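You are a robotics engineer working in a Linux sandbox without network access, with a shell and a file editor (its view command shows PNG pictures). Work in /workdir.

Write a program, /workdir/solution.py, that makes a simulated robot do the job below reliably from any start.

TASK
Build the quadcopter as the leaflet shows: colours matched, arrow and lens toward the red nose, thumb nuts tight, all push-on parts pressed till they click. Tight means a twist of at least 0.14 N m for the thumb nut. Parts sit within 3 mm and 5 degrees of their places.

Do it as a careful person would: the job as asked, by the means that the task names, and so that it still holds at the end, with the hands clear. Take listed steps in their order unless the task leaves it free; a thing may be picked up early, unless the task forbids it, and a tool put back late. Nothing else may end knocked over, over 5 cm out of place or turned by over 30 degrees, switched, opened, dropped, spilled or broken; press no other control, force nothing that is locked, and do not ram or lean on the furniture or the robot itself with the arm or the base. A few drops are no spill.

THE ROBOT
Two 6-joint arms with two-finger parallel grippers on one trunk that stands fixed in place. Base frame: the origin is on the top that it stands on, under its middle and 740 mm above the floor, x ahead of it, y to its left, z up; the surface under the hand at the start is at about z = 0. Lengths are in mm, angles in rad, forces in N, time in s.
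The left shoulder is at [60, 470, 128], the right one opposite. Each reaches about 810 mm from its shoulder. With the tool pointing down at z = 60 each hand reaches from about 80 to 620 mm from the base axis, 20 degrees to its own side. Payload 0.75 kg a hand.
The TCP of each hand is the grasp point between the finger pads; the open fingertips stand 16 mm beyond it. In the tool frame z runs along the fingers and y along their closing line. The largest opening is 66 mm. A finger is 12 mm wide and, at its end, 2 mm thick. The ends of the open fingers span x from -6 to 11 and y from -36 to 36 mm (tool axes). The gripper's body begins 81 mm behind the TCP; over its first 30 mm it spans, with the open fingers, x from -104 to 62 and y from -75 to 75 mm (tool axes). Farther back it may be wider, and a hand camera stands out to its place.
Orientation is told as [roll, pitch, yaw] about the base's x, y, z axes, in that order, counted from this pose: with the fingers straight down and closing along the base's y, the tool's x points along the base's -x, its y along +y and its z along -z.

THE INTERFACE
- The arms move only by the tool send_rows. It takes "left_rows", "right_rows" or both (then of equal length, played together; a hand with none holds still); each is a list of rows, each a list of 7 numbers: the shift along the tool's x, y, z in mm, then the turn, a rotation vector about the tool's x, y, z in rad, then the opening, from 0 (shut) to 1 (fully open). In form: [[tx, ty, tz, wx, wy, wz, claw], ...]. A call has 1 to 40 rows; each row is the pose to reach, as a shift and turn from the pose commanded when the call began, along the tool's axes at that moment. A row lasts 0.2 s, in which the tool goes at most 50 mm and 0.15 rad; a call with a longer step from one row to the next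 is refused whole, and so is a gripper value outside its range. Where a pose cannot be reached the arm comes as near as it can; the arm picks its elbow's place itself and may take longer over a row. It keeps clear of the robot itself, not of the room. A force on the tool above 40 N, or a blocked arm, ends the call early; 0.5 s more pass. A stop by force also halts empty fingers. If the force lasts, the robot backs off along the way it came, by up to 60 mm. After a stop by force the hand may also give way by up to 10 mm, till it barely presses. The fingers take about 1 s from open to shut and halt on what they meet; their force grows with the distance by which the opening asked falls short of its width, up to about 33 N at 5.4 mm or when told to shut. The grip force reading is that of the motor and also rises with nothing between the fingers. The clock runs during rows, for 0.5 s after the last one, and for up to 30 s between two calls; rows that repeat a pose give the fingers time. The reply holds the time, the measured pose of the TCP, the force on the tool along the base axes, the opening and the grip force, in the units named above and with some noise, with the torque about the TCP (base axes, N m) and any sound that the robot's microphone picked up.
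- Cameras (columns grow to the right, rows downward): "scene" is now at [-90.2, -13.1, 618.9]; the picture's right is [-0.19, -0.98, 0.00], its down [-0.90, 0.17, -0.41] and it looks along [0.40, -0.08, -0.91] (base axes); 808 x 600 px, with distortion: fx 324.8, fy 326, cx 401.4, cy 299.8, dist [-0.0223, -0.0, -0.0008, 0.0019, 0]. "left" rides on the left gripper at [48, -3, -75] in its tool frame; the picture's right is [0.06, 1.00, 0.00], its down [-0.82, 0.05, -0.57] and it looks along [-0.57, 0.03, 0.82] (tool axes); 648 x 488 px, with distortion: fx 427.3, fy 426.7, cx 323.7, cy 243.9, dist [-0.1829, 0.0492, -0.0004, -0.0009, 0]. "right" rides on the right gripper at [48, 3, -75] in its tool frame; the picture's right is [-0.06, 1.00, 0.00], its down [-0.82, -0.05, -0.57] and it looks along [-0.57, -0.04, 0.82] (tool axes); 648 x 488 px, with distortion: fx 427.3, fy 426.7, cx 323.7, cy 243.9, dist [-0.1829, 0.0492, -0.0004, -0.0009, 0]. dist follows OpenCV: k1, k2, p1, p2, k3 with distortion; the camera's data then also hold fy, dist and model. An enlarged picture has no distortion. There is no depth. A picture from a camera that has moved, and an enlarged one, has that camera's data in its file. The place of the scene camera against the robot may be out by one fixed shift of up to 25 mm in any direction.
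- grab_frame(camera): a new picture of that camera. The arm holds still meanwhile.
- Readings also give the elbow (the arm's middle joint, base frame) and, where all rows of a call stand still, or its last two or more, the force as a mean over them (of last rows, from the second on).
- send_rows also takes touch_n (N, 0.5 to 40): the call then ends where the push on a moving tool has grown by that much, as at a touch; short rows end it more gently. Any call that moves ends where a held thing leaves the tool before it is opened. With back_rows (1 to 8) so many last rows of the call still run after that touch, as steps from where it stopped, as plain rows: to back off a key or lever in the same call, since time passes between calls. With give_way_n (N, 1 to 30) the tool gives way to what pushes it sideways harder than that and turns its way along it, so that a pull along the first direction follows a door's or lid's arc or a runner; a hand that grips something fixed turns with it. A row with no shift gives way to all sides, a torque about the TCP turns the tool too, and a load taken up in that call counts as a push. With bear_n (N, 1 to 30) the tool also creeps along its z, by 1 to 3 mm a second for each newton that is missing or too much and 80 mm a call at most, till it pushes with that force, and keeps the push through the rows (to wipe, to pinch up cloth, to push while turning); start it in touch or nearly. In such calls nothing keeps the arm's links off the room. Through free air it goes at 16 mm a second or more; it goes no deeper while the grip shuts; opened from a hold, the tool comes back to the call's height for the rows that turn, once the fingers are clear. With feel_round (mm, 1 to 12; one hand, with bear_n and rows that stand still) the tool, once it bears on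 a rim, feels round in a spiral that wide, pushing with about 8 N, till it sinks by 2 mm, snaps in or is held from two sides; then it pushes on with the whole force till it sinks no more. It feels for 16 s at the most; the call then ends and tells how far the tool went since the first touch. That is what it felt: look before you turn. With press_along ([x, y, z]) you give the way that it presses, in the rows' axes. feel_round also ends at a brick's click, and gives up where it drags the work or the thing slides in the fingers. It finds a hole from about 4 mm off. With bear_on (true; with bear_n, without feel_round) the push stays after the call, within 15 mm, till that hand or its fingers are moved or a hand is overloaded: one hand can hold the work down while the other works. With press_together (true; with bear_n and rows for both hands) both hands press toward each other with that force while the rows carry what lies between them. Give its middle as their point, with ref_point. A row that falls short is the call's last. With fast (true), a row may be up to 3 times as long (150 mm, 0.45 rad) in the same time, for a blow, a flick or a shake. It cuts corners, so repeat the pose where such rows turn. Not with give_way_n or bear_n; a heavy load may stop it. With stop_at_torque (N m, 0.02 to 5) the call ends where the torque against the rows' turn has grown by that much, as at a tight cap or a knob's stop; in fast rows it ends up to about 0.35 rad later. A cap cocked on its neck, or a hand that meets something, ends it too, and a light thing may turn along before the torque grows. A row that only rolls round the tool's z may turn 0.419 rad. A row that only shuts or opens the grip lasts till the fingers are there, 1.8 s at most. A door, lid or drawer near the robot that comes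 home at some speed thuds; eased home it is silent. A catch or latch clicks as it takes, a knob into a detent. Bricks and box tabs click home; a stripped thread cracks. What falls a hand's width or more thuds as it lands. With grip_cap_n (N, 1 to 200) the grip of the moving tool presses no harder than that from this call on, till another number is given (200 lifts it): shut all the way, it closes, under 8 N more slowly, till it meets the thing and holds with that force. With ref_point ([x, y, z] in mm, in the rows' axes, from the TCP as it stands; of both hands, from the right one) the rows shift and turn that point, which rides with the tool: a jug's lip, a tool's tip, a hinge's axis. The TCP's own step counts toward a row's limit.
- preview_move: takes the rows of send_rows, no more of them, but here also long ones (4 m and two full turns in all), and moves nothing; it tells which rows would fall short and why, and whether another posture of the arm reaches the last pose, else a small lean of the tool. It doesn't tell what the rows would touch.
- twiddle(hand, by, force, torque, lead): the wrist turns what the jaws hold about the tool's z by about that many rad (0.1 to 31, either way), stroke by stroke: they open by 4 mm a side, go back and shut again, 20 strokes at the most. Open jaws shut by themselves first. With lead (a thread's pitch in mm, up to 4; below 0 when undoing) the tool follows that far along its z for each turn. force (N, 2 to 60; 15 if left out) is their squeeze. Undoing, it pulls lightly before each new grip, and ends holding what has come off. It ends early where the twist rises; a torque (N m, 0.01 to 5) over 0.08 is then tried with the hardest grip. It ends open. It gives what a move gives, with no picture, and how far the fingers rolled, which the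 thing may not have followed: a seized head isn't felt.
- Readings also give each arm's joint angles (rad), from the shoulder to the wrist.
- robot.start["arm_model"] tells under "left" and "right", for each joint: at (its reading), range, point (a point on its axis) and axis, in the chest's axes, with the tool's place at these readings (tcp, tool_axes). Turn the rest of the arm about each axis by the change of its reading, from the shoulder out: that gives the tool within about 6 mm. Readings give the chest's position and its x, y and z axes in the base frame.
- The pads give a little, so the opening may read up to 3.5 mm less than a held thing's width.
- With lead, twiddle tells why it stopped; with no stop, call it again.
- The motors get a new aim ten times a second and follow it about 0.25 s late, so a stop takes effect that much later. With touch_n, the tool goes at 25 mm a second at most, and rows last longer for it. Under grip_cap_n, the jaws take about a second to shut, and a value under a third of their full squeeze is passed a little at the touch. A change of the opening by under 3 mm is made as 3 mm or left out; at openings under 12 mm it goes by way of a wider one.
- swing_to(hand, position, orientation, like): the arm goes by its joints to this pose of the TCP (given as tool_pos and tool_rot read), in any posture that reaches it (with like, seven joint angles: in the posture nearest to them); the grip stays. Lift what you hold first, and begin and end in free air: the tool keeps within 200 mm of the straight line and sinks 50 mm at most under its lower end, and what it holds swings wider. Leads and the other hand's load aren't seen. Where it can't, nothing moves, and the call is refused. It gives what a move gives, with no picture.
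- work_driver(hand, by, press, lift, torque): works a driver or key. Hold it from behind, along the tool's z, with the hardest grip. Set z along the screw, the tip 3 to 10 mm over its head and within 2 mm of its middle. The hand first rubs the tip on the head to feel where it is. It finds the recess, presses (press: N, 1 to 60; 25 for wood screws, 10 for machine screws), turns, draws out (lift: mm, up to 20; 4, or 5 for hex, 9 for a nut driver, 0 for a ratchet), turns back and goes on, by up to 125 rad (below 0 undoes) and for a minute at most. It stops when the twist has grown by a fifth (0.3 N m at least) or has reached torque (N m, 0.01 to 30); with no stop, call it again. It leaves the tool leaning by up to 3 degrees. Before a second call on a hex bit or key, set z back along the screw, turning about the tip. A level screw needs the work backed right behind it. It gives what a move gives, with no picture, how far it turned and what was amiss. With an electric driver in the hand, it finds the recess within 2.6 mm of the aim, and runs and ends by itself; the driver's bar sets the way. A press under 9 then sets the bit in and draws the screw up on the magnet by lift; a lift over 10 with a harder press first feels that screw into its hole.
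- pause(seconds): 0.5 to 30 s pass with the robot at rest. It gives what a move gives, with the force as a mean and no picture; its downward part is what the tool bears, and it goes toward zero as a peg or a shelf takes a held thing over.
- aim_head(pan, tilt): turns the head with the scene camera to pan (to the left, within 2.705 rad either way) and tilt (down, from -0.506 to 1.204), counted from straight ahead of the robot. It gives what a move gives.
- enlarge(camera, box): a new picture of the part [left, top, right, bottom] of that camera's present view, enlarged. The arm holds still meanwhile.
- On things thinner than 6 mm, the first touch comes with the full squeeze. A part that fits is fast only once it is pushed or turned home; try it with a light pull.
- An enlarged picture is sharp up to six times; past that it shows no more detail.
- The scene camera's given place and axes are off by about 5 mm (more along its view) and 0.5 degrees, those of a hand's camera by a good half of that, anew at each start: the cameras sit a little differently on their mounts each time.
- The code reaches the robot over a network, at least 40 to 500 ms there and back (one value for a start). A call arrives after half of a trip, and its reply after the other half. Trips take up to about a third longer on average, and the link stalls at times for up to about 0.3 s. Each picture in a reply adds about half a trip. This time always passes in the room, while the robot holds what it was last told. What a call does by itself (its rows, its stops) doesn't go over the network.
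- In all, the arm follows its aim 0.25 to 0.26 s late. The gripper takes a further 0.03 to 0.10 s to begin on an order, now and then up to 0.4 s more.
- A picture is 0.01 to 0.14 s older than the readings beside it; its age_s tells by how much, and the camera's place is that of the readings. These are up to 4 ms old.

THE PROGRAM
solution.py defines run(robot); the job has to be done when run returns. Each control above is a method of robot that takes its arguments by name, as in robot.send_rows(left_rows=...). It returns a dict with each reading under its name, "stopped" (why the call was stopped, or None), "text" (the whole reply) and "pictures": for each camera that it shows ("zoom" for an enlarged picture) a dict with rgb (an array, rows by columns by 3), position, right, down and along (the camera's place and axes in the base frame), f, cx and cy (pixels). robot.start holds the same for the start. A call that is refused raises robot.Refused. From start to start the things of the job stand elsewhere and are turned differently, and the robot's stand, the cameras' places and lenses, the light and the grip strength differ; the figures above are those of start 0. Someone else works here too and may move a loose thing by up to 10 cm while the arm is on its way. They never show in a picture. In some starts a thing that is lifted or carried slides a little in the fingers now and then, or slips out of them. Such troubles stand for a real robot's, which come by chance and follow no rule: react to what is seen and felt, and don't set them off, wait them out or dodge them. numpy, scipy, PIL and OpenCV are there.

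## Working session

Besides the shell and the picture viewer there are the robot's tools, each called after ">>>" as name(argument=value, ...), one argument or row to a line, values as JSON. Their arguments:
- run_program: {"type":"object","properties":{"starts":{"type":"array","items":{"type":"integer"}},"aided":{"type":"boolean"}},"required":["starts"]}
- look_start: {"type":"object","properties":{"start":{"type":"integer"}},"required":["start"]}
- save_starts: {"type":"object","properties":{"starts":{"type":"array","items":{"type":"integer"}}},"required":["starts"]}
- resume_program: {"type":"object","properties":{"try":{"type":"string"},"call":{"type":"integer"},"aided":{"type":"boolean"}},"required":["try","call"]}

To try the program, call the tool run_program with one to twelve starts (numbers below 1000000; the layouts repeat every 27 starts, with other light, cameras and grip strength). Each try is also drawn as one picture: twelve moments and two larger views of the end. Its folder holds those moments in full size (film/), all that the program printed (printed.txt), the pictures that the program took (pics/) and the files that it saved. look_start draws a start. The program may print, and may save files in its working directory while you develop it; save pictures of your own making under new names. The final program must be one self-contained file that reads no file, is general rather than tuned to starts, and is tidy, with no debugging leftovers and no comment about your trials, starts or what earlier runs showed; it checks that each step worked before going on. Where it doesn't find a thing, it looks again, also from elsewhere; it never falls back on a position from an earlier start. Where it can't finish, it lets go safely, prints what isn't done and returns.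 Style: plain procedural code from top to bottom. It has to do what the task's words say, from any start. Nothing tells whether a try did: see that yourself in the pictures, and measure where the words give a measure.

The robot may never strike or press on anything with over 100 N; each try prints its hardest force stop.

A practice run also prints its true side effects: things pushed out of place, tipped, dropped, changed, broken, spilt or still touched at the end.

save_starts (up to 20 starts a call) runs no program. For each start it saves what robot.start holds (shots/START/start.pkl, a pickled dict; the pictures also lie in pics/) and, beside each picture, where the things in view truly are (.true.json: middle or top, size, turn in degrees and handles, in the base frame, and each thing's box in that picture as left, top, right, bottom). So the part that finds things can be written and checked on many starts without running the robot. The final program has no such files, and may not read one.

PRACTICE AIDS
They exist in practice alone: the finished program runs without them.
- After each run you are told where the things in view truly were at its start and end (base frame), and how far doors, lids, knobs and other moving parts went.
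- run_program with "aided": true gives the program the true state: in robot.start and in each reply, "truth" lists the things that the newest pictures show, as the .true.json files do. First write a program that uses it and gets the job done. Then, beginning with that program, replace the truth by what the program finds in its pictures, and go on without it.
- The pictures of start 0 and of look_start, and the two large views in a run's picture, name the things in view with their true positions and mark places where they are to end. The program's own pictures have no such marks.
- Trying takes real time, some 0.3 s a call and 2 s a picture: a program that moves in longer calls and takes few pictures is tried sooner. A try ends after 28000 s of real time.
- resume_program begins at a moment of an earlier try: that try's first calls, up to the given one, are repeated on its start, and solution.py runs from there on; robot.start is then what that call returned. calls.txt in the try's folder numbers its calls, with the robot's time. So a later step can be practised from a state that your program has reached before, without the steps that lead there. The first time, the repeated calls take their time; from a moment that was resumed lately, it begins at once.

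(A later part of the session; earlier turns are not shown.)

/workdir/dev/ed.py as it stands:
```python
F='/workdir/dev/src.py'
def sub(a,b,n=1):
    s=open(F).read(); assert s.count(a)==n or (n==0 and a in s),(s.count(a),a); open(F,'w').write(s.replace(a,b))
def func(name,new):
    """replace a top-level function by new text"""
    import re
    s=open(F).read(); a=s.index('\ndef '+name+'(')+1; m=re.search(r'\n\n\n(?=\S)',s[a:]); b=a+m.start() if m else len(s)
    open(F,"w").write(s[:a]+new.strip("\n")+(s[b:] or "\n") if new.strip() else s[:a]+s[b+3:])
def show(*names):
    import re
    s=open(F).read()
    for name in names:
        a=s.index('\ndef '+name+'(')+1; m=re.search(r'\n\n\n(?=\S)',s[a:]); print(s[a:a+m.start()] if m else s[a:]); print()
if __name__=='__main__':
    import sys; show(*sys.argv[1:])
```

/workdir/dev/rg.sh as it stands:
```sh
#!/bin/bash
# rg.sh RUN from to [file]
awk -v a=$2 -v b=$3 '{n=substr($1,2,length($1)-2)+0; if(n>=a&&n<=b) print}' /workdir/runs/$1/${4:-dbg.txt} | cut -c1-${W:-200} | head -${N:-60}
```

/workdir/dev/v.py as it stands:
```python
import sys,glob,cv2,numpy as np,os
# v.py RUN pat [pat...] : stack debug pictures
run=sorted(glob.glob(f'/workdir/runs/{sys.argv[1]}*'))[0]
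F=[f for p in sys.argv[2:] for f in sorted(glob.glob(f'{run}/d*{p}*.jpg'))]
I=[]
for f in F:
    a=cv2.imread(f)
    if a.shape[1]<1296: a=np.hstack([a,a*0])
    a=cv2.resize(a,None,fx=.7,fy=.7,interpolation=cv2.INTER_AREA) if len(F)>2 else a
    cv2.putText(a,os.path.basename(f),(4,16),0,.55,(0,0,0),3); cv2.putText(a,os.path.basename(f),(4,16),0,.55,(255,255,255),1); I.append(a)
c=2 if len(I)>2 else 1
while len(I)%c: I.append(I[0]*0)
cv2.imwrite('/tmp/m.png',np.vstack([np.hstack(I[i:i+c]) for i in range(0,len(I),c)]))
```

```bash
cd /workdir/dev; python ed.py scan best_match lose; grep -n "confirm(" src.py; grep -n '"built"' src.py; N=80 W=170 ./rg.sh 081_start139 1680 1740
```

```text
def scan(shot, part, poses, reach):
    """Tries the poses, each shifted by up to reach mm; gives (score, pose) pairs, the best first."""
    pic, camera = shot["pics"][0], shot["camera"]
    centres = np.array([apply(pose, part["middle"]) for pose in poses])
    centre = centres.mean(0)
    along = unit(centre - camera[:3, 3])
    right = unit(np.cross(camera[:3, 1], along))
    view = shift(camera[:3, 3])
    view[:3, :3] = np.c_[right, np.cross(along, right), along]
    distance = norm(centre - camera[:3, 3])
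    grain = max(part["radius"] / 22, 0.7 * distance / pic["f"])
    half = int((1.15 * part["radius"] + norm(centres - centre, axis=1).max()) / grain) + 4
    slack = int(reach / grain) + 1
    rows, cols = np.mgrid[-half - slack:half + slack + 1, -half - slack:half + slack + 1] * grain
    rays = np.dstack([cols, rows, distance + 0 * rows]) @ (camera[:3, :3].T @ view[:3, :3]).T
    rays = np.clip(rays[..., :2] / np.maximum(rays[..., 2:], 1), -1.3, 1.3)
    pixels = to_pixels(pic, rays).astype(np.float32)
    rgb = cv2.remap(pic["rgb"], pixels, None, cv2.INTER_LINEAR) * pic["gain"]
    known = 1 - cv2.remap(shot["hidden"], pixels, None, cv2.INTER_LINEAR, borderValue=1)
    colours = [s["colour"] for s in part["solids"]]
    maps = {c: m * known for c, m in colour_maps(rgb, {*colours, *ON_ITS_SIDE.values(), "mat"}).items()}
    to_view, results = inv(view), []

    def lens(points):
        seen = apply(to_view, points)
        return seen[:, :2] / seen[:, 2:] * distance / grain + half

    for pose in poses:
        placed, on_its_side = [apply(pose, s["points"]) for s in part["solids"]], abs(pose[2, 2]) < 0.5
        ranks = [-p.mean(0) @ along if on_its_side else p[:, 2].max() for p in placed]
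        canvas = silhouette(zip(placed, ranks), lens, (2 * half + 1,) * 2)
        inside = (canvas >= 0).astype(np.float32)
        names = [ON_ITS_SIDE.get(c, c) for c in colours] if on_its_side else colours
        masks = {c: np.isin(canvas, [i for i, name in enumerate(names) if name == c]).astype(np.float32) for c in set(names)}
        masks["mat"] = cv2.dilate(inside, np.ones((7, 7))) - inside
        weights = {c: np.sqrt(m.sum()) * (c != "vague") for c, m in masks.items()}
        score = sum(cv2.matchTemplate(maps[c], masks[c], cv2.TM_CCORR) / weight
                    for c, weight in weights.items() if weight) / sum(weights.values())
        row, col = np.unravel_index(score.argmax(), score.shape)
        ray = view[:3, :3] @ ((col - slack) * grain, (row - slack) * grain, distance)
        moved = camera[:3, 3] + ray * (centre[2] - camera[2, 3]) / ray[2] - centre
        results.append((float(score.max()), shift(moved) @ pose))
    return sorted(results, key=lambda result: -result[0])

def best_match(w, shot, part, poses, reach, favoured=None):
    """Of these poses, each shifted by up to reach mm, the one that looks most like the part: merit, pose, information.

    A match that is turned like the favoured pose wins a close call.
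    """
    results, matches = scan(shot, part, poses, reach), []
    for k, (score, pose) in enumerate(results):
        if len(matches) < 4 and score > 0.8 * results[0][0] and all(norm(gap(pose, other)[3:]) > 0.5 for _, other in results[:k]):
            closer = [nudged(pose, np.r_[0, 0, 0, 0, 0, yaw]) for yaw in (-0.13, -0.065, 0, 0.065, 0.13)]
            score, pose = scan(shot, part, closer, 0.15 * part["radius"] + 2)[0]
            pose, quality, information = refine(w, shot, part, pose)
            as_expected = favoured is not None and turned_alike(part, pose, favoured)
            matches.append((score * quality * (1.2 if as_expected else 1), pose, information))
    say('  match', name_of(part), [(round(m[0], 2), int(np.degrees(yaw_of(m[1])))) for m in matches])  #D
    return max(matches, key=lambda match: match[0], default=(0.0, None, None))

def lose(part, where):
    """Takes a part off the map, to be looked for from there outward."""
    part.update(place="table", pose=None, merit=0.0, last=where, sought=False)

1570:def confirm(w, shot, part):
1655:    confirm(w, shot, part)
1667:        confirm(w, shot, part)
1717:    confirm(w, shot, part)
868:    loose = sorted((part for part in w["parts"] if part["place"] == "table" and not part.get("built")),
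871:    if w["body"].get("built"):
892:        if part_of_another(part, part["pose"], matched) and not part.get("built"):
1403:    site = w["body"]["pose"] if w["body"].get("built") else w["site"]
1480:    if w["body"].get("built") and w["body"]["pose"] is None:
1482:    if not w["body"].get("built") or w["body"]["pose"] is not None:
1576:    if not raised and not part.get("built"):
2289:    if site_cost(body["pose"]) > site_cost(w["site"]) + (6 if body.get("built") else 1.5):
2293:    clear_site(w, body["pose"], 0 if body.get("built") else ROOM, (kind, corner))
[1680]    pressed 20 -0.4 [0.6, -2.4, 21.2] [180.79 -79.27]
[1681] send_rows TEXT None ['heard: snap']
[1681]    pressed 23 -1.58 [3.4, 6.8, 26.3] [180.85 -79.34]
[1687]   observe body 0.68 [-0.69 -0.37 -0.84 -0.16  0.07  0.06]
[1687] CHECK purple propeller True q 0.64 off seat [ 0.03 -0.01  0.51 -0.86  1.87 -0.13]
[1687] CHECKPOINT propeller2 cpu 163 real 2665
[1687] ===== carry body 0.0 left [242.23  10.16  33.73] [222.76  30.16] pinch x 0.0 False
[1691] SETBACK propeller 3 the body is not where it was
[1691] CHECKPOINT setback cpu 164 real 2671
[1697]   match body [(0.28, 9)]
[1697] ===== carry body 0.0 left [242.93  10.19  33.51] [223.49  30.17] pinch x 0.0 False
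[1703] SETBACK propeller 3 the body is not where it was
[1703] CHECKPOINT setback cpu 166 real 2687
[1710]   match body [(0.21, 9)]
[1710] ===== carry body 0.0 right [242.57  10.16  33.52] [263.09  10.14] pinch x 0.0 False
[1716] SETBACK propeller 3 the body is not where it was
[1716] CHECKPOINT setback cpu 168 real 2704
[1723]   match body [(0.23, 9)]
[1723] ===== carry body 0.1 right [242.85  10.15  33.52] [223.35  30.13] pinch x 0.0 False
[1728]   observe body 0.53 [-0.24  0.06  0.37  0.27 -0.01  0.22]
[1732]   observe body 0.43 [-0.06  0.21 -0.21  0.07 -0.08 -0.01]
[1737] closed 59.0 32.9 [-0.01 -0.05  0.28  0.03  0.01 -0.25]
[1740] grip body q 0.44 16 change [-0.   -0.04 -0.   -0.1  -0.33  0.13] open 59.0
```

```bash
cd /workdir/dev; N=120 W=170 ./rg.sh 081_start145 380 480
```

```text
[382] at mouth [-0.27  0.05 -0.16 -0.3  -0.18  0.21]
[383]    lower 12.44 [-0.33  0.61 11.89]
[384]    lower 10.74 [ 0.38  0.1  10.01]
[385]    lower 9.04 [0.48 0.16 8.81]
[386]    lower 7.34 [0.2  0.2  7.04]
[387]    lower 3.84 [0.32 0.42 2.96]
[388]    lower 2.14 [0.23 0.66 2.96]
[389]    lower 0.44 [0.32 0.36 3.26]
[390]    nudge [0.13 1.41 1.56]
[391]    lower -0.14 [0.27 1.14 2.68]
[392]    nudge [-0.35  2.74  0.08]
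[393]    lower -1.62 [0.61 1.48 0.82]
[394]    lower -3.32 [ 0.41  1.3  -0.08]
[395]    nudge [ 0.41  1.3  -0.28]
[395] ATTEMPT deck (0, 0) height -0.28
[396]    pressed 3 0.1 [-2.1, 4.9, 3.5] [235.86 -16.99]
[402]   observe body 0.61 [ 0.51  1.01 -0.42 -0.52  0.01 -0.25]
[402] CHECK deck False q 0.35 off seat [ 0.06  0.8   0.55 -6.05  0.24  0.51]
[402] SETBACK deck None the deck does not sit right
[402] CHECKPOINT setback cpu 38 real 462
[404] ===== fetch deck None 0.0 right lean 0.0 [215.05 -16.76  24.63]
[410]   observe body 0.62 [-1.13 -0.95 -0.14  0.01 -0.07  0.25]
[410]   observe deck 0.35 [ 0.68 -0.73  0.41  3.93 -0.65  0.42]
[410] SETBACK deck None the deck is not where it was
[410] CHECKPOINT setback cpu 39 real 473
[467] SETBACK deck None the deck is not to be seen on the table
[467] CHECKPOINT setback cpu 51 real 559
[472]   observe body 0.5 [-0.3  -0.76  0.6  -0.16  0.76 -0.05]
[472] CHECK deck False q 0.45 off seat [-0.09  0.34  0.26 -3.29  0.52 -0.73]
[477] CHECKPOINT deckNone cpu 52 real 568
[477] ===== fetch nut 0 0.7 left lean 0.0 [109.62 142.02   6.51]
```

```bash
cd /workdir/dev; grep -n "^def " src.py | awk -F'[ (:]' '{printf "%s:%s ", $1, $3}'; echo; sed -n 2180,2445p src.py
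```

```text
24:shift 30:turn 36:turn_of 40:apply 44:nudged 51:gap 56:yaw_of 60:wrapped 64:unit 68:level 74:solid 87:depth_in 92:block 98:lathe 103:drum 107:slab 124:ramp 128:likeness 141:white_balance 151:picture 158:to_pixels 168:to_rays 173:in_frame 178:first_hits 203:outline 238:edge_candidates 269:edge_slopes 277:fit 321:links 330:jacobian 336:joints_for 348:lever 355:weight_levers 370:lobe 375:rounded 380:fingers 384:body_shape 395:arm_shape 403:deck_shape 418:nut_shape 424:controller_shape 429:canopy_shape 434:battery_shape 438:camera_shape 443:antenna_shape 448:propeller_shape 473:resting 481:name_of 485:middle_of 489:top_of 493:bulk 499:new_part 508:silhouette 516:hidden_pixels 525:colour_maps 533:scan 578:all_turns 585:blobs 613:sightings 638:tool_reading 644:joint_reading 648:fading 652:true_tool 662:error_slopes 669:reading_for 678:doubt 683:put_on_map 695:lying 700:surprise 709:learn 732:camera_pose 738:take_shot 763:in_the_way 773:in_view 781:refine 793:observe 806:best_match 823:alike 827:nearest_look 834:turned_alike 838:part_of_another 844:blot_out 854:likely_sightings 866:take_stock 896:new_world 925:play 931:trailing 940:take_reply 950:send 970:set_jaws 974:leg 986:follow 993:attainable 999:aim_to_reach 1006:move_to 1011:shifts_to 1030:step_to 1037:steer 1055:sink 1063:pressing 1071:press 1078:wrist_of 1082:within_reach 1089:lifted 1093:in_the_clear 1102:travel 1113:station 1120:bend_elbow 1130:park 1138:make_room_for 1166:note_free_mat 1174:cells 1178:height_maps 1198:finger_points 1209:hand_points 1217:strain 1231:crowding 1238:is_upright 1242:is_endwise 1247:is_flatwise 1251:pinch_of 1256:turning_holds 1277:holds 1296:clear_opening 1300:pose_cost 1305:takings 1316:carryings 1323:direct_plans 1328:least_cost 1335:seats 1348:stretch 1354:footprint 1361:corners_of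 1365:apart 1369:clearance 1375:on_site 1379:site_cost 1389:choose_site 1398:free_spots 1417:layings 1423:onward_cost 1430:relay_plans 1448:expect_tipping 1456:lose 1461:find_drone 1470:go_aloft 1477:look_out 1488:lookouts 1495:find_mount 1509:survey 1521:search 1535:overlook 1545:look_at 1549:shows_underside 1555:label_side_found 1570:confirm 1605:squared 1613:fit_grip 1642:gripping 1646:pick 1691:let_go 1701:set_down 1720:shunt_plans 1730:room_making 1751:carry 1772:fitted 1776:on_seat 1780:base_of 1787:rebuild_drone 1793:fit_on_drone 1804:settle 1812:watch_drone 1829:target_of 1837:sight_seat 1859:vantage 1877:sight_closely 1888:line_up 1902:height_over 1906:circle 1914:tipped_in_fingers 1920:lower 1949:is_caught 1967:at_its_seat 1976:count_as_on 1983:slide_on 1998:push_home 2010:loosen 2019:check_seat 2048:hover_over 2064:press_from_above 2083:roll 2090:grip_nut_anew 2115:twist_on 2122:stroke 2143:screw_down 2163:tighten 2170:ease_nut 2188:swing_of 2193:measure_arms 2218:centre_arm 2241:square_arms 2264:suits 2268:goals_of 2274:clear_site 2281:prepare_site 2296:fetch 2322:put_on 2338:do_step 2358:recover 2382:aslant 2391:put_back 2410:is_done 2415:build 2436:finish 

# ---------------------------------------------------------------- squaring the arms

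# Loose arms swing in their seats while a nut is run down. The first nut clamps three of them, the one across from it the last.
CLAMPED_BY = {0: {0, 1, 3}, 2: {2}}
MOTOR_OPENING, SWING_ALLOWED, SQUARINGS = 44.0, 1.5, 4


def swing_of(arm):
    """How far the arm's motor stands aside of its place."""
    return abs(apply(inv(arm["ideal"]) @ arm["seat"], (MOTOR_REACH, 0, 0))[1])


def measure_arms(w):
    """Looks down on the drone and notes how its arms sit on the bare body; gives the corners where that was seen."""
    body, maps = w["body"], height_maps(w)
    camera = body["pose"] @ shift(0, 0, 300)
    ways = [(hand, camera @ turn(0, 0, yaw) @ turn(PI, 0, 0) @ inv(w["mount"][hand]), abs(np.sin(2 * yaw)))
            for hand in HANDS for yaw in np.arange(16) * PI / 8]
    hand, tool, _ = min(ways, key=lambda way: pose_cost(maps, *way[:2], hand_points(FULL_OPENING)) + 3 * way[2])
    make_room_for(w, hand)
    travel(w, hand, within_reach(hand, tool), FULL_OPENING)
    doubt(w, body, [1.5, 1.5, 0, 0, 0, 0.02])
    shot = take_shot(w, hand, body["pose"][:3, 3], 125)
    watch_drone(w, shot)
    others = [(part["solids"], body["pose"] @ part["seat"]) for part in fitted(w)] + in_the_way(w, shot, body, body["pose"])
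    bare = fit(shot["pics"], shot["camera"], body["bare"], body["pose"], [1, 1, 0.3, 0.003, 0.003, 0.05], others, (8, 5, 3))[0]
    arms = [on_seat(w, "arm", corner) for corner in range(4)]
    fits = [fit_on_drone(w, shot, arm, arm["ideal"], [0.5, 0.5, 0.3, 0.004, 0.004, 0.06], (14, 8, 4)) for arm in arms]
    seen = {corner for corner in range(4) if fits[corner][1] > 0.3}
    for corner in seen:
        settle(w, arms[corner], inv(bare) @ body["pose"] @ fits[corner][0])
    say('ARMS', *['%4.1f (%.1f)' % (apply(inv(arm["ideal"]) @ arm["seat"], (MOTOR_REACH, 0, 0))[1], q) for arm, (_, q) in zip(arms, fits)], 'bare', deg(gap(body["pose"], bare)))  #D
    body["pose"] = bare
    dbg_pic(shot, 'arms', [(body["solids"], body["pose"])])  #D
    return seen


def centre_arm(w, arm):
    """Pinches a loose arm's motor, which swings the arm to the middle of its seat."""
    body, maps, points = w["body"], height_maps(w), hand_points(MOTOR_OPENING)
    ways = [(hand, arm["ideal"] @ shift(MOTOR_REACH, 0, 20) @ turn(0, 0, ahead + askew) @ FINGERS_DOWN @ shift(-TIP), askew)
            for hand, ahead, askew in product(HANDS, (0, PI), (0, -0.3, 0.3, -0.6, 0.6))]
    costs = [pose_cost(maps, hand, body["pose"] @ hold, points) + 2 * abs(askew) for hand, hold, askew in ways]
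    if min(costs) == np.inf:
        raise Setback("a motor is out of reach")
    hand, hold, _ = ways[np.argmin(costs)]
    make_room_for(w, hand)
    travel(w, hand, shift(0, 0, 50) @ body["pose"] @ hold, FULL_OPENING)
    watch_drone(w, take_shot(w, hand))
    move_to(w, hand, shift(0, 0, 25) @ body["pose"] @ hold, MOTOR_OPENING)
    shot = take_shot(w, hand, apply(body["pose"] @ arm["seat"], (MOTOR_REACH - 10, 0, 20)))
    watch_drone(w, shot)
    dbg_pic(shot, 'motor', [(body["solids"], body["pose"])])  #D
    steer(w, hand, TIP, body["pose"] @ hold, 0.5, 4)
    set_jaws(w, hand, 0)
    say('pinched', arm["corner"], w["reply"][hand + "_opening"], deg(gap(true_tool(w, hand), body["pose"] @ hold)))  #D
    let_go(w, hand, 45)
    settle(w, arm, arm["ideal"])


def square_arms(w, nut):
    """Checks the arms that a tight nut has clamped; if they have swung aside, eases the nut and centres them."""
    nut["squarings"] -= 1
    if not CLAMPED_BY[nut["corner"]] <= measure_arms(w):
        raise Setback("the arms are not seen well")
    arms = [on_seat(w, "arm", corner) for corner in CLAMPED_BY[nut["corner"]]]
    if max(map(swing_of, arms)) < SWING_ALLOWED or not nut["squarings"]:
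        nut["squarings"] = 0
        return
    ease_nut(w, nut)
    for arm in arms:
        if swing_of(arm) > 0.8:
            centre_arm(w, arm)


# ---------------------------------------------------------------- the job

STEPS = ([("arm", corner) for corner in range(4)] + [("deck", None)] + [("nut", corner) for corner in (0, 2, 1, 3)]
         + [(kind, None) for kind in ("controller", "canopy", "battery", "camera", "antenna")]
         + [("propeller", corner) for corner in range(4)])
SETBACKS_PER_STEP = 8


def suits(part, kind, corner):
    return part["kind"] == kind and (kind not in ("arm", "propeller") or part["colour"] == CORNER_COLOURS[corner])


def goals_of(w, part):
    """Where a loose part is to go in the end."""
    step = next(step for step in STEPS if suits(part, *step) and on_seat(w, *step) is None)
    return [w["site"] @ seat for seat in seats(*step)]


def clear_site(w, site, extra, step=None):
    """Lays aside what lies on the site, but for the parts that this step takes anyway."""
    for part in lying(w, w["body"]):
        if part["pose"] is not None and on_site(site, part, extra) and not (step and suits(part, *step)):
            carry(w, part, relay_plans(w, height_maps(w, part), part, goals_of(w, part)))


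def prepare_site(w, kind, corner):
    """Has the body stand where both hands can work on it, with nothing else in the way."""
    body = w["body"]
    if body["pose"] is None:
        search(w, body)
    if w["site"] is None:
        w["site"] = choose_site(w)
        say('site', w["site"][:2, 3], np.degrees(yaw_of(w["site"])), site_cost(w["site"]), site_cost(body["pose"]))  #D
    if site_cost(body["pose"]) > site_cost(w["site"]) + (6 if body.get("built") else 1.5):
        clear_site(w, w["site"], 0)
        maps = height_maps(w, body)
        carry(w, body, carryings(maps, body, takings(maps, body, body["pose"], True), [w["site"]]))
    clear_site(w, body["pose"], 0 if body.get("built") else ROOM, (kind, corner))


def fetch(w, kind, corner):
    """Takes a part for this step so that it can go straight to its seat; gives the hand and the part."""
    for _ in range(4):
        loose = [part for part in w["parts"] if part["place"] == "table" and suits(part, kind, corner)]
        if all(part["pose"] is None for part in loose):
            search(w, loose[0])
        goals, options = [w["body"]["pose"] @ seat for seat in seats(kind, corner)], []
        for part in [part for part in loose if part["pose"] is not None]:
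            maps = height_maps(w, part)
            plans = direct_plans(maps, part, part["pose"], goals)
            options.append((plans[0] if plans else (np.inf,), part, maps))
        plan, part, maps = min(options, key=lambda option: option[0][0] - 20 * on_site(w["body"]["pose"], option[1]))
        if plan[0] > least_cost(maps, part, goals) + 4 or plan[0] == np.inf:
            detours = relay_plans(w, maps, part, goals)
            if plan[0] == np.inf or detours and detours[0][0] + 3 < plan[0]:
                carry(w, part, detours)
                continue
        _, hand, hold, goal = plan
        say('===== fetch', name_of(part), corner, round(plan[0], 1), hand, 'lean', np.degrees(np.arccos(-hold[2, 2])), middle_of(part))  #D
        part.update(corner=corner, ideal=inv(w["body"]["pose"]) @ goal, fast=False, presses=0,
                    squarings=SQUARINGS * (kind == "nut" and corner in CLAMPED_BY))
        pick(w, hand, part, hold)
        return hand, part
    raise Setback(f"no way is found to bring the {kind} to its seat")


def put_on(w, kind, corner):
    """Fetches a part, puts it on its seat and makes it fast if it is to be."""
    (hand, part), snaps = fetch(w, kind, corner), w["snaps"]
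    slide_on(w, hand, part, line_up(w, hand, part))
    count_as_on(w, hand)
    if kind == "nut":
        screw_down(w, hand, part)
    elif kind in LAID_ON:
        push_home(w, hand, (3,), 3, snaps)
    else:
        part["fast"] = push_home(w, hand, (9, 13, 17, 20, 23, 26), 4, snaps)
    let_go(w, hand, 45)
    check_seat(w, hand, part)
    part["fast"] |= kind in LAID_ON


def do_step(w, kind, corner):
    """Does what is left of a step."""
    if not w["surveyed"]:
        survey(w)
    for part in w["parts"]:
        if part["place"] == "table" and part["pose"] is None and not part["sought"]:
            search(w, part)
    prepare_site(w, kind, corner)
    part = on_seat(w, kind, corner)
    if part is None:
        put_on(w, kind, corner)
    elif kind == "nut":
        (square_arms if part["fast"] else tighten)(w, part)
    elif kind in LAID_ON:
        hover_over(w, part, 50, FULL_OPENING)
        part["fast"] = True
    else:
        press_from_above(w, part)


def recover(w):
    """After a setback: gets both hands free and clear of the work."""
    for hand in HANDS:
        part, tool = w["held"][hand], true_tool(w, hand)
        if part:
            w["held"][hand] = None
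            set_jaws(w, hand, 0)
            if w["reply"][hand + "_opening"] > 3:
                w["held"][hand] = part
                if at_its_seat(w, hand) and is_caught(w, hand):
                    count_as_on(w, hand)
                else:
                    sink(w, hand, TIP, 25 * UP, 3)
            else:
                lose(part, apply(tool @ part["grip"], part["middle"]))
                expect_tipping(w, part)
        if not w["held"][hand] and tool[2, 3] < 110:
            let_go(w, hand, 70)
        bend_elbow(w, hand)
    for hand in HANDS:
        if w["held"][hand]:
            put_back(w, hand, w["held"][hand])


def aslant(part, goal, share):
    """The goal for a held part, turned by a share of the hand's lean, with the part and the fingers above the table."""
    hold = inv(part["grip"])
    along = (goal @ hold)[:3, 2]
    pose = nudged(goal, np.r_[0, 0, 0, share * np.arccos(-along[2]) * unit(np.cross(UP, along))])
    lowest = [apply(pose, s["points"])[:, 2].min() for s in part["solids"]]
    return shift(0, 0, -min(*lowest, apply(pose @ hold, hand_points(clear_opening(part, hold)))[:, 2].min() - 1)) @ pose


def put_back(w, hand, part):
    """Lays a held part on a free spot; aslant, if it has tipped too far in the fingers to come down as it lay."""
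    if part is w["body"]:
        goals = [w["site"]]
    else:
        if w["body"]["pose"] is None:
            search(w, w["body"])
        tool = true_tool(w, hand)
        goals = [goal for spot in free_spots(w, height_maps(w), part, tool[:3, 3], [hand], dict.fromkeys(HANDS, 0))
                 for goal in layings(part, spot)]
    for share in (0, 0.3, 0.6, 1):
        plans = carryings(height_maps(w), part, [(0, hand, inv(part["grip"]))], [aslant(part, goal, share) for goal in goals])
        if plans:
            make_room_for(w, hand)
            set_down(w, hand, part, plans[0][3])
            return
    raise Setback(f"no place is found to lay down the {name_of(part)}")


def is_done(w, kind, corner):
    part = on_seat(w, kind, corner)
    return part is not None and part["fast"] and not part["squarings"]


def build(w):
    """Takes the steps in their order; stops at one that fails again and again."""
    for kind, corner in STEPS:
        setbacks, shaken = 0, False
        while not is_done(w, kind, corner) or shaken:
            try:
                if shaken:
                    recover(w)
                    shaken = False
                else:
                    do_step(w, kind, corner)
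            except (Setback, w["robot"].Refused, np.linalg.LinAlgError) as trouble:
                print(f"{kind}: {trouble}")
                say('SETBACK', kind, corner, trouble)  #D
                checkpoint(w, 'setback')  #D
                setbacks, shaken = setbacks + 1, True
                if setbacks > SETBACKS_PER_STEP:
                    return
        checkpoint(w, f'{kind}{corner}')  #D


def finish(w):
    """Frees and parks the hands and tells what is not done."""
    try:
        recover(w)
        for hand in HANDS:
            park(w, hand)
    except (Setback, w["robot"].Refused) as trouble:
        print(trouble)
    undone = [kind for kind, corner in STEPS if not is_done(w, kind, corner)]
    print("Not done: " + ", ".join(undone) if undone else "The quadcopter is built.")
```

```bash
cd /workdir/dev; ls /workdir/runs/081_start145/ | grep -E "^d0(39|40|41|47)"; python v.py 081_start145 402 410 472
```

```text
d0402_check.jpg
d0410_look1.jpg
d0415_lookout.jpg
d0472_check.jpg
```

View /tmp/m.png

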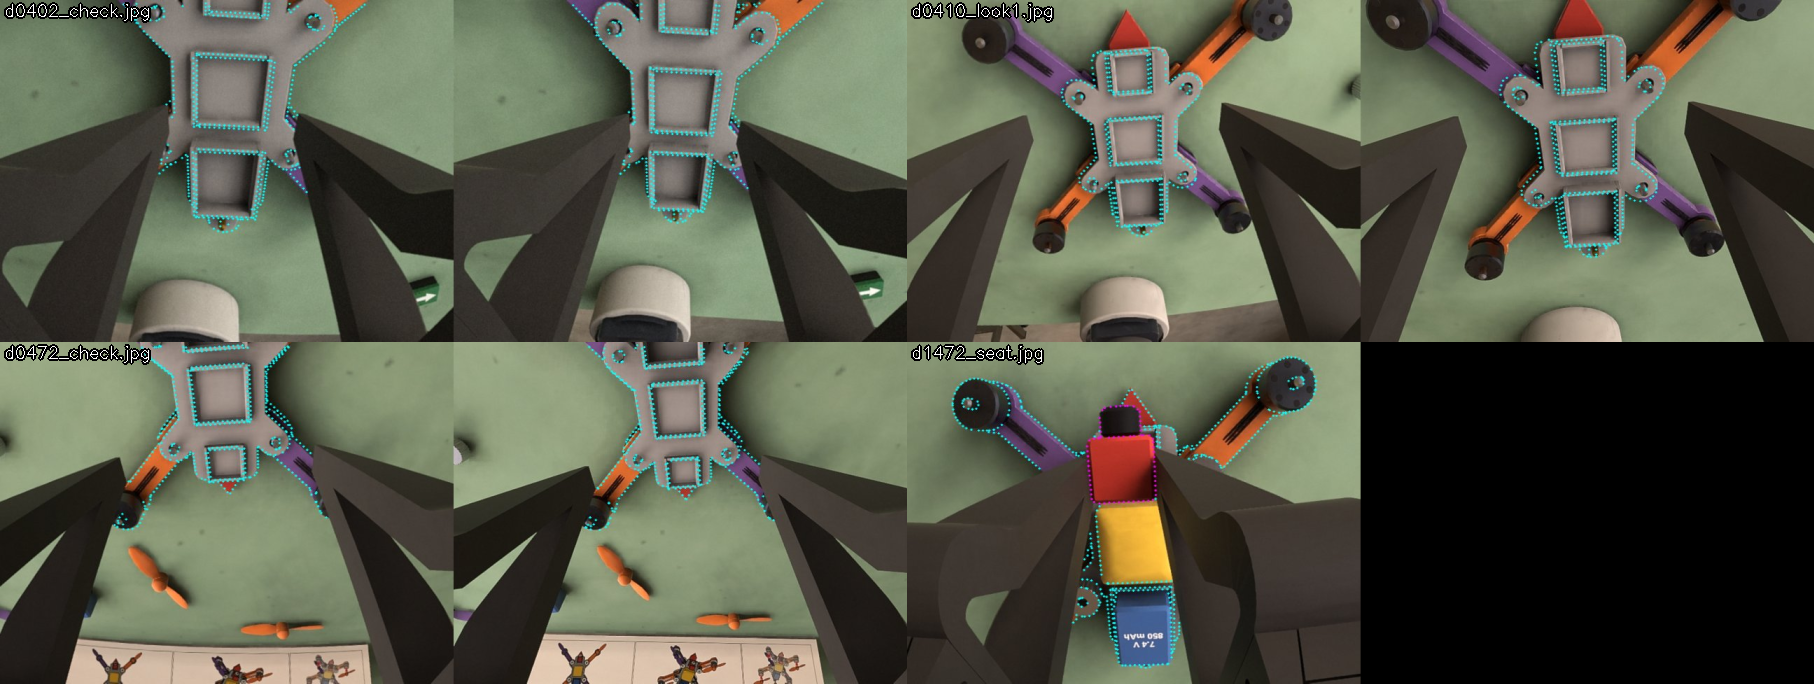

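```bash
cd /workdir/dev; sed -n 1765,2180p src.py
```

```text
             camera=(4.5, 3.2), antenna=(8.4, 5.5), propeller=(8, 4.5))
LAID_ON = ("arm", "deck")
# how far aside a part has strayed from its seat; how low an unturned nut comes only if it has missed its stud
STRAYED, BESIDE_THE_STUD = 5.5, 1.8
BESIDE = [(0, 0), (0, 0), (1, 1), (-1, -1), (1, -1), (-1, 1)]


def fitted(w, *but):
    return [part for part in w["parts"] if part["place"] == "drone" and not any(part is other for other in but)]


def on_seat(w, kind, corner):
    return next((part for part in fitted(w) if (part["kind"], part["corner"]) == (kind, corner)), None)


def base_of(w, part):
    """The part that carries this one's seat, if that is not the body."""
    if part["kind"] == "propeller":
        return on_seat(w, "arm", part["corner"])
    return on_seat(w, "deck", None) if part["kind"] in TRAYS else None


def rebuild_drone(w):
    """Makes the body's model that of the drone as far as it is built."""
    solids = [solid(apply(part["seat"], s["points"]), s["colour"]) for part in fitted(w) for s in part["solids"]]
    w["body"].update(bulk(w["body"]["bare"] + solids), built=bool(solids))


def fit_on_drone(w, shot, part, seat, spread, reaches=(8, 4)):
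    """Measures where a part sits on the drone, starting from this seat; gives that and the fit's quality."""
    body = w["body"]
    others = [(body["bare"], body["pose"]), *((other["solids"], body["pose"] @ other["seat"]) for other in fitted(w, part)),
              *in_the_way(w, shot, body, body["pose"])]
    pose = body["pose"] @ seat
    found = fit(shot["pics"][:1], shot["camera"], part["solids"], pose, spread, others, reaches)[0]
    found, quality, count, _ = fit(shot["pics"], shot["camera"], part["solids"], found, spread, others, (6, 4), prior=pose)
    return inv(body["pose"]) @ found, quality * min(1, count / 20)


def settle(w, part, seat):
    """Notes where a part sits within the play of its holes, and how high while it is not yet home."""
    off, laid_on = inv(part["ideal"]) @ seat, part["kind"] in LAID_ON
    slack, height = 0.8 if laid_on else 1.5, 0 if laid_on or part["fast"] else max(off[2, 3], 0)
    part["seat"] = part["ideal"] @ shift(*np.clip(off[:2, 3], -slack, slack), height) @ turn(0, 0, yaw_of(off))
    rebuild_drone(w)


def watch_drone(w, shot):
    """Finds the drone near its place on the map, or else takes it off the map."""
    body = w["body"]
    if observe(w, shot, body):
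        return
    dump(w, shot, 'nodrone')  #D
    pivot = shift(shot["tool"][:3, 3])
    turned = [pivot @ turn(0, 0, yaw) @ inv(pivot) @ body["pose"] for yaw in np.arange(-4, 5) * 0.12]
    put_on_map(w, body, best_match(w, shot, body, turned, 25)[1], spread=(3, 3, 0.15, 0.003, 0.003, 0.03))
    remainder = TERMS[shot["hand"]][20:]
    w["cov"][remainder, remainder] += (4 * ERROR_SPREAD[20:]) ** 2
    if observe(w, shot, body, least=0.15):
        return
    lose(body, middle_of(body))
    raise Setback("the drone is not where it was")


def target_of(w, part, base_seat=None):
    """Where the part has to go, given how the part that carries it sits."""
    base = base_of(w, part)
    if base is None:
        return w["body"]["pose"] @ part["ideal"]
    return w["body"]["pose"] @ (base["seat"] if base_seat is None else base_seat) @ inv(base["ideal"]) @ part["ideal"]


def sight_seat(w, hand, part, close=True):
    """Looks at the held part and its seat in one picture; gives the seat's pose."""
    between = (target_of(w, part)[:3, 3] + apply(true_tool(w, hand) @ part["grip"], part["middle"])) / 2
    shot = take_shot(w, hand, between if close else None, part["radius"] + 22)
    fit_grip(w, shot, part, 0.15 * close)
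    before = inv(shot["camera"]) @ target_of(w, part)  #D
    watch_drone(w, shot)
    base, seat = base_of(w, part), None
    if base is not None:
        seat, quality = fit_on_drone(w, shot, base, base["seat"], [0.6, 0.6, 0.3, 0.004, 0.004, 0.02], (6, 3))
        say('base', quality, deg(gap(base["seat"], seat)))  #D
        seat = seat if quality > 0.25 else base["seat"]
        settle(w, base, seat)
    say('seat moved', deg(gap(shot["camera"] @ before, target_of(w, part, seat))))  #D
    dbg_pic(shot, 'seat', [(w["body"]["solids"], w["body"]["pose"]), (part["solids"], shot["tool"] @ part["grip"])])  #D
    target = target_of(w, part, seat)
    tool = target @ inv(part["grip"])
    if norm(wrist_of(hand, tool)) > 599 or -tool[2, 2] < np.cos(0.12 if part["kind"] == "nut" else 0.6):
        raise Setback(f"the {name_of(part)} cannot reach its seat as it is held")
    return target


def vantage(w, hand, part, target):
    """A pose above and near the seat from which the camera sees enough of the drone past the held part."""
    body, pic, tool, choices = w["body"], w["lens"][hand], target @ inv(part["grip"]), []
    rise, maps = max(top_of(body) + 18 - target[2, 3], 30), height_maps(w)
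    for x, y in np.mgrid[-70:71:35, -70:71:35].reshape(2, -1).T:
        pose = within_reach(hand, shift(x * level(tool[:3, 0]) + y * level(tool[:3, 1]) + rise * UP) @ tool, 585)
        view = inv(pose @ w["mount"][hand])
        hiding = [(fingers(GRIPS[part["kind"]][2]), view @ pose), (part["solids"], view @ pose @ part["grip"])]
        rim = outline(pic, body["solids"], view @ body["pose"], hiding, 12)
        inside = in_frame(pic, to_pixels(pic, rim["rays"]), 40)
        slopes = edge_slopes(view, body["pose"], rim["points"][inside], rim["normals"][inside], pic["f"])[2]
        cov = inv(slopes.T @ slopes + np.diag(1 / np.square([5, 5, 5, 0.02, 0.02, 0.1])))
        across = lever(target[:3, 3] - body["pose"][:3, 3])[:2]
        error = np.sqrt(np.trace(across @ cov @ across.T) + cov[5, 5] * min(part["radius"], 50) ** 2)
        choices.append((error + 0.002 * np.hypot(x, y) + 0.3 * min(pose_cost(maps, hand, pose, hand_points(40)), 20), pose))
    return min(choices, key=lambda choice: choice[0])[1]


def sight_closely(w, hand, part, target, height):
    """Looks at the seat from this height over it; the deck, which hides the drone, goes a little aside for that."""
    tool = target @ inv(part["grip"])
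    if part["kind"] == "deck":
        move_to(w, hand, shift(0, 0, 24) @ tool)
        move_to(w, hand, shift(30 * level(tool[:3, 0]) + 24 * UP) @ tool)
    elif height:
        move_to(w, hand, shift(0, 0, height) @ tool)
    return sight_seat(w, hand, part)


def line_up(w, hand, part):
    """Brings the held part to just over its seat; gives the seat's pose."""
    mouth = ENTRY[part["kind"]][0]
    over = vantage(w, hand, part, target_of(w, part))
    travel(w, hand, over)
    target = sight_seat(w, hand, part, close=False)
    tool = target @ inv(part["grip"])
    move_to(w, hand, within_reach(hand, shift(0, 0, over[2, 3] - tool[2, 3]) @ tool))
    target = sight_closely(w, hand, part, target, mouth + 11)
    steer(w, hand, part["grip"][:3, 3], shift(0, 0, mouth + 2.5) @ target @ inv(part["grip"]), 0.7, 3)
    say('at mouth', deg(gap(shift(0, 0, mouth + 2.5) @ target, true_tool(w, hand) @ part["grip"])))  #D
    return target


def height_over(w, hand, part, place):
    return (true_tool(w, hand) @ part["grip"])[2, 3] - place[2]


def circle(w, hand, point):
    """Circles lightly on the rim that holds the tool's point up, so that the part can drop in."""
    centre = apply(true_tool(w, hand), point) - 1.2 * UP
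    places = [centre + radius * np.array([np.cos(a), np.sin(a), 0]) for radius in (2, 3, 4) for a in np.arange(6) * PI / 3]
    send(w, hand, shifts_to(w, hand, point, places + [centre] * 2), free=False)
    doubt(w, w["body"], [2, 2, 0, 0, 0, 0.03])


def tipped_in_fingers(w, hand, part):
    before = part["grip"]
    fit_grip(w, take_shot(w, hand), part, 0)
    return norm(gap(before, part["grip"])[3:]) > 0.15


def lower(w, hand, part, place):
    """Lowers the part toward the place till it is held up; gives its height over the place, or infinity if it strays."""
    point, (mouth, enough), centre, circled = part["grip"][:3, 3], ENTRY[part["kind"]], place, False
    height = wanted = height_over(w, hand, part, place)
    while wanted > -3:
        wanted -= 1.7 if wanted < 6 or wanted > mouth - 4 else 3.5
        step_to(w, hand, point, centre + wanted * UP, free=wanted > mouth + 0.5)
        height = height_over(w, hand, part, place)
        say('   lower', wanted, apply(true_tool(w, hand), point) - place)  #D
        if height - wanted > 2.6:
            press(w, hand, point, 4)
            before, height = height, height_over(w, hand, part, place)
            say('   nudge', apply(true_tool(w, hand), point) - place)  #D
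            if before - height < 0.8:
                if circled or height < enough:
                    break
                circle(w, hand, point)
                say('   CIRCLE', apply(true_tool(w, hand), point) - place)  #D
                if height_over(w, hand, part, place) < height - 1:
                    centre = np.r_[apply(true_tool(w, hand), point)[:2], place[2]]
                circled = True
            wanted = height_over(w, hand, part, place)
        if part["kind"] == "nut" and height < BESIDE_THE_STUD:
            return np.inf
    if part["kind"] == "nut" and circled and tipped_in_fingers(w, hand, part):
        return np.inf
    return height if norm((apply(true_tool(w, hand), point) - place)[:2]) < STRAYED else np.inf


def is_caught(w, hand):
    """Lifts the held part a little; if the drone comes up with it, lets both down again and tells so."""
    body, before, seat = w["body"], true_tool(w, hand), w["held"][hand]["ideal"]
    sink(w, hand, TIP, 10 * UP)
    shot = take_shot(w, hand)
    moved = shot["tool"] @ inv(before)
    fits = [refine(w, shot, body, pose, (4, 4, 4, 0.08, 0.08, 0.08)) for pose in (body["pose"], moved @ body["pose"])]
    pose, quality, _ = max(fits, key=lambda found: found[1])
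    rise, lift = ((other @ seat - body["pose"] @ seat)[2, 3] for other in (pose, moved @ body["pose"]))
    say('CAUGHT?', 'rise', rise, 'lift', lift, [f[1] for f in fits], deg(gap(body["pose"], pose)))  #D
    dump(w, shot, 'caught')  #D
    if quality < 0.2 or rise < max(0.6 * lift, 4):
        return False
    sink(w, hand, TIP, -(lift + 1) * UP)
    doubt(w, body, [3, 3, 0, 0, 0, 0.05])
    return True


def at_its_seat(w, hand):
    """Whether the held part is so near its seat that it may be caught there."""
    part = w["held"][hand]
    if "ideal" not in part or w["body"]["pose"] is None:
        return False
    off = gap(w["body"]["pose"] @ part["ideal"], true_tool(w, hand) @ part["grip"])
    return norm(off[:2]) < STRAYED and off[2] < ENTRY[part["kind"]][0] + 2


def count_as_on(w, hand):
    """Enters the held part as being on its seat."""
    part, w["held"][hand] = w["held"][hand], None
    part.update(place="drone", seat=shift(0, 0, 4.5 * (part["kind"] == "nut")) @ inv(w["body"]["pose"]) @ target_of(w, part))
    rebuild_drone(w)


def slide_on(w, hand, part, target):
    """Lowers the part onto its seat; where it is held up, it lifts it, looks again and tries beside."""
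    mouth, enough = ENTRY[part["kind"]]
    for x, y in BESIDE:
        height = lower(w, hand, part, apply(target, (x, y, 0)))
        say('ATTEMPT', name_of(part), (x, y), 'height', height)  #D
        if height < enough or is_caught(w, hand):
            return
        doubt(w, w["body"], [1.5, 1.5, 0, 0, 0, 0.02])
        target = sight_closely(w, hand, part, target, None)
        start = mouth if part["kind"] == "deck" else min(height, mouth)
        steer(w, hand, part["grip"][:3, 3], target @ shift(0, 0, start + 2.5) @ inv(part["grip"]), 0.8, 3)
    raise Setback(f"the {name_of(part)} does not go onto its seat")


def push_home(w, hand, forces, give, snaps):
    """Presses harder and harder till a snap is heard or the hand has sunk by give mm; tells if it snapped and stayed."""
    start = apply(true_tool(w, hand), TIP)[2]
    for force in forces:
        ran = press(w, hand, TIP, force)
        say('   pressed', force, apply(true_tool(w, hand), TIP)[2] - start, w["reply"][hand + "_wrist_force"], apply(true_tool(w, hand), TIP)[:2])  #D
        if not ran or w["snaps"] > snaps or apply(true_tool(w, hand), TIP)[2] < start - give:
            break
    press(w, hand, TIP, 0)
    return w["snaps"] > snaps


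def loosen(w, part):
    """Counts a part that lies on the drone as loose again, so that it is taken off and put on anew."""
    pose = w["body"]["pose"] @ part["seat"]
    lose(part, apply(pose, part["middle"]))
    rebuild_drone(w)
    put_on_map(w, part, pose, spread=(2, 2, 2, 0.05, 0.05, 0.05))
    part["pose"] = pose


def check_seat(w, hand, part):
    """Looks whether a part sits on its seat, or on the way into it; if it doesn't, it counts as loose again."""
    body, kind = w["body"], part["kind"]
    doubt(w, body, [1.5, 1.5, 0, 0, 0, 0.02])
    shot = take_shot(w, hand, apply(body["pose"] @ part["seat"], part["middle"]), part["radius"] + 14)
    dbg_pic(shot, 'check', [(body["solids"], body["pose"])])  #D
    watch_drone(w, shot)
    if kind == "battery": dump(w, shot, 'check')  #D
    home, yaw = shift(0, 0, part["ideal"][2, 3] - part["seat"][2, 3]) @ part["seat"], 0.3 if kind == "propeller" else 0.05
    fits = [fit_on_drone(w, shot, part, shift(0, 0, height) @ home, [1, 1, 3, 0.05, 0.05, yaw], (14, 6))
            for height in (0, 3, 6)[:1 if part["fast"] else 3]]
    seat, quality = max(fits, key=lambda found: found[1] * (0.7 if gap(home, found[0])[2] <= -2.7 else
                                                            1.15 if found is fits[0] else 1))
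    off = gap(home, seat)
    say('CHECK', name_of(part), part["fast"], 'q', quality, 'off seat', deg(off))  #D
    height, tilt = (2.7, 0.085) if kind in LAID_ON else (ENTRY[kind][1] + 2.5, 0.12)
    if part["fast"] or quality > 0.3 and norm(off[:2]) < 2.7 and -2.7 < off[2] < height and norm(off[3:5]) < tilt:
        start = home if part["fast"] or kind in LAID_ON else shift(0, 0, off[2]) @ home
        settle(w, part, fit_on_drone(w, shot, part, start, [0.4, 0.4, 0.1, 0.002, 0.002, yaw / 2])[0])
        return
    dump(w, shot, 'unseated')  #D
    part["seat"] = seat
    loosen(w, part)
    if quality < 0.3 or off[2] <= -2.7:
        lose(part, part["last"])
        expect_tipping(w, part)
    raise Setback(f"the {name_of(part)} does not sit right")


def hover_over(w, part, height, opening):
    """Brings an empty hand over a part on the drone, with its fingertips at this height over the part's foot."""
    body, maps, points = w["body"], height_maps(w), hand_points(opening)
    ways = [(hand, shift(0, 0, height) @ turn(0, 0, yaw) @ FINGERS_DOWN @ shift(-TIP)) for hand in HANDS for yaw in ROUND]
    costs = [pose_cost(maps, hand, body["pose"] @ part["seat"] @ hold, points) for hand, hold in ways]
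    if min(costs) == np.inf:
        raise Setback(f"the {name_of(part)} on the drone is out of reach")
    hand, hold = ways[np.argmin(costs)]
    make_room_for(w, hand)
    travel(w, hand, shift(0, 0, 50) @ body["pose"] @ part["seat"] @ hold, FULL_OPENING)
    check_seat(w, hand, part)
    move_to(w, hand, shift(0, 0, 12) @ body["pose"] @ part["seat"] @ hold, opening)
    steer(w, hand, TIP, body["pose"] @ part["seat"] @ hold, 0.7, 4)
    return hand


def press_from_above(w, part):
    """Presses a part home with the fingertips on its top; if it will not click, it is to be put on anew."""
    part["presses"] += 1
    if part["presses"] <= 2:
        hand, snaps = hover_over(w, part, top_of(part) + 2.5, 5), w["snaps"]
        sink(w, hand, TIP, -4.5 * UP, 1.5)
        part["fast"] = push_home(w, hand, (6, 12, 17, 22, 26, 30), 7, snaps)
        let_go(w, hand, 45)
        check_seat(w, hand, part)
    if not part["fast"]:
        loosen(w, part)
        raise Setback(f"the {name_of(part)} does not click")


# ---------------------------------------------------------------- turning the nuts

ROLL_END, EASING, NUT_WIDTH, NUT_OPENING = 2.85, 2.4, GRIPS["nut"][2], 32.0


def roll(w, hand, angle, rate=0.4, **options):
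    """Rolls the hand about the middle of its fingertips."""
    start, count = w["aim"][hand], int(abs(angle) / rate) + 1
    aims = [start @ shift(TIP) @ turn(0, 0, angle * k / count) @ shift(-TIP) for k in range(1, count + 1)]
    return send(w, hand, aims + aims[-1:] * 2, free=False, **options)


def grip_nut_anew(w, hand, nut, least=-ROLL_END):
    """With the open fingers over the nut: rolls back and takes it, with the fingers beside the battery tray's wall."""
    body = w["body"]
    across, now = yaw_of(inv(body["pose"]) @ true_tool(w, hand) @ FINGERS_DOWN), joint_reading(w, hand)[5]
    angles = np.linspace(least, least + PI, 60) - now
    roll(w, hand, angles[(np.abs(np.cos(across - angles)) < 0.2) | (nut["seat"][0, 3] > 0)][0],
         opening=NUT_OPENING)
    doubt(w, body, [2, 2, 0, 0, 0, 0.05])
    shot = take_shot(w, hand)
    y = yaw_of(body["pose"])  #D
    dbg_pic(shot, 'nut', [(body['solids'], body['pose'])])  #D
    watch_drone(w, shot)
    seat, quality = fit_on_drone(w, shot, nut, nut["seat"], [0.6, 0.6, 1, 0.003, 0.003, 0.01])
    say('drone turned', np.degrees(yaw_of(body['pose']) - y), 'nut', quality, seat[:3, 3] - nut["ideal"][:3, 3])  #D
    if quality > 0.25:
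        settle(w, nut, seat)
    else:
        check_seat(w, hand, nut)
    tips = apply(body["pose"], (*nut["seat"][:2, 3], DECK_TOP + 8))
    steer(w, hand, TIP, shift(tips) @ turn(0, 0, yaw_of(true_tool(w, hand) @ FINGERS_DOWN)) @ FINGERS_DOWN @ shift(-TIP), 0.9, 6)
    set_jaws(w, hand, 0)
    if not gripping(w, hand, NUT_WIDTH):
        raise Setback("the fingers missed the nut on its stud")


def twist_on(w, hand):
    """The twist that the hand puts on the nut, from the torque reading and from how far the wrist trails."""
    lag = wrapped(joints_for(hand, w["aim"][hand])[5] - joint_reading(w, hand)[5])
    say('      twist', w["reply"][hand + "_ft_torque"][2], JOINT_STIFFNESS[5] * lag, 'j6', joint_reading(w, hand)[5], 'tip z', apply(true_tool(w, hand), TIP)[2] - DECK_TOP)  #D
    return (w["reply"][hand + "_ft_torque"][2] + JOINT_STIFFNESS[5] * lag) / 2


def stroke(w, hand):
    """One stroke on the nut while pressing the drone to the mat; gives the twist if the nut came up tight."""
    twists, brisk = [], True
    while joint_reading(w, hand)[5] < ROLL_END - 0.1 and gripping(w, hand, NUT_WIDTH):
        left = ROLL_END - joint_reading(w, hand)[5]
        if brisk:
            press(w, hand, TIP, 7)
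            if not roll(w, hand, left, 0.25, stop_at_torque=0.14):
                press(w, hand, TIP, 9)
            twist_on(w, hand)  #D
            twists, brisk = [], False
            continue
        roll(w, hand, min(0.1, left))
        twists.append(twist_on(w, hand))
        if len(twists) > 1 and (min(twists[-2:]) > 0.27 or len(twists) > 11 or twists[-1] < max(twists) - 0.13):
            roll(w, hand, -twists[-1] / JOINT_STIFFNESS[5])
            return np.mean(sorted(twists)[-3:]) if min(twists[-2:]) < 0.27 else min(twists[-2:])
        brisk = len(twists) > 1 and max(twists) < 0.13
    return 0.0


def screw_down(w, hand, nut):
    """Runs the nut in the fingers down its stud till it is tight; a twist counts only with the fingers off the deck."""
    stiff_strokes = 0
    for _ in range(24):
        twist = stroke(w, hand)
        press(w, hand, TIP, 0)
        off_deck = apply(inv(w["body"]["pose"]) @ true_tool(w, hand), TIP)[2] > DECK_TOP + 1.5
        stiff_strokes = stiff_strokes + 1 if twist > 0.21 and off_deck else 0
        say('STROKE', _, 'twist', twist, off_deck, 'height', nut["seat"][2, 3] - DECK_TOP)  #D
        set_jaws(w, hand, 25)
        if stiff_strokes > 2 * (nut["seat"][2, 3] > DECK_TOP + 3.2):
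            doubt(w, w["body"], [3, 3, 0, 0, 0, 0.08])
            nut.update(fast=True, seat=nut["ideal"].copy())
            rebuild_drone(w)
            return
        sink(w, hand, TIP, 13 * UP, 5)
        grip_nut_anew(w, hand, nut)
    raise Setback("a nut does not get tight")


def tighten(w, nut):
    hand = hover_over(w, nut, 19, NUT_OPENING)
    grip_nut_anew(w, hand, nut)
    screw_down(w, hand, nut)
    let_go(w, hand, 45)


def ease_nut(w, nut):
    """Undoes a tight nut just so far that the arms under the deck come free."""
    hand = hover_over(w, nut, 19, NUT_OPENING)
    grip_nut_anew(w, hand, nut, EASING - ROLL_END)
    nut["fast"] = False
    press(w, hand, TIP, 12)
    roll(w, hand, -EASING, 0.15)
    press(w, hand, TIP, 0)
    let_go(w, hand, 45)
```

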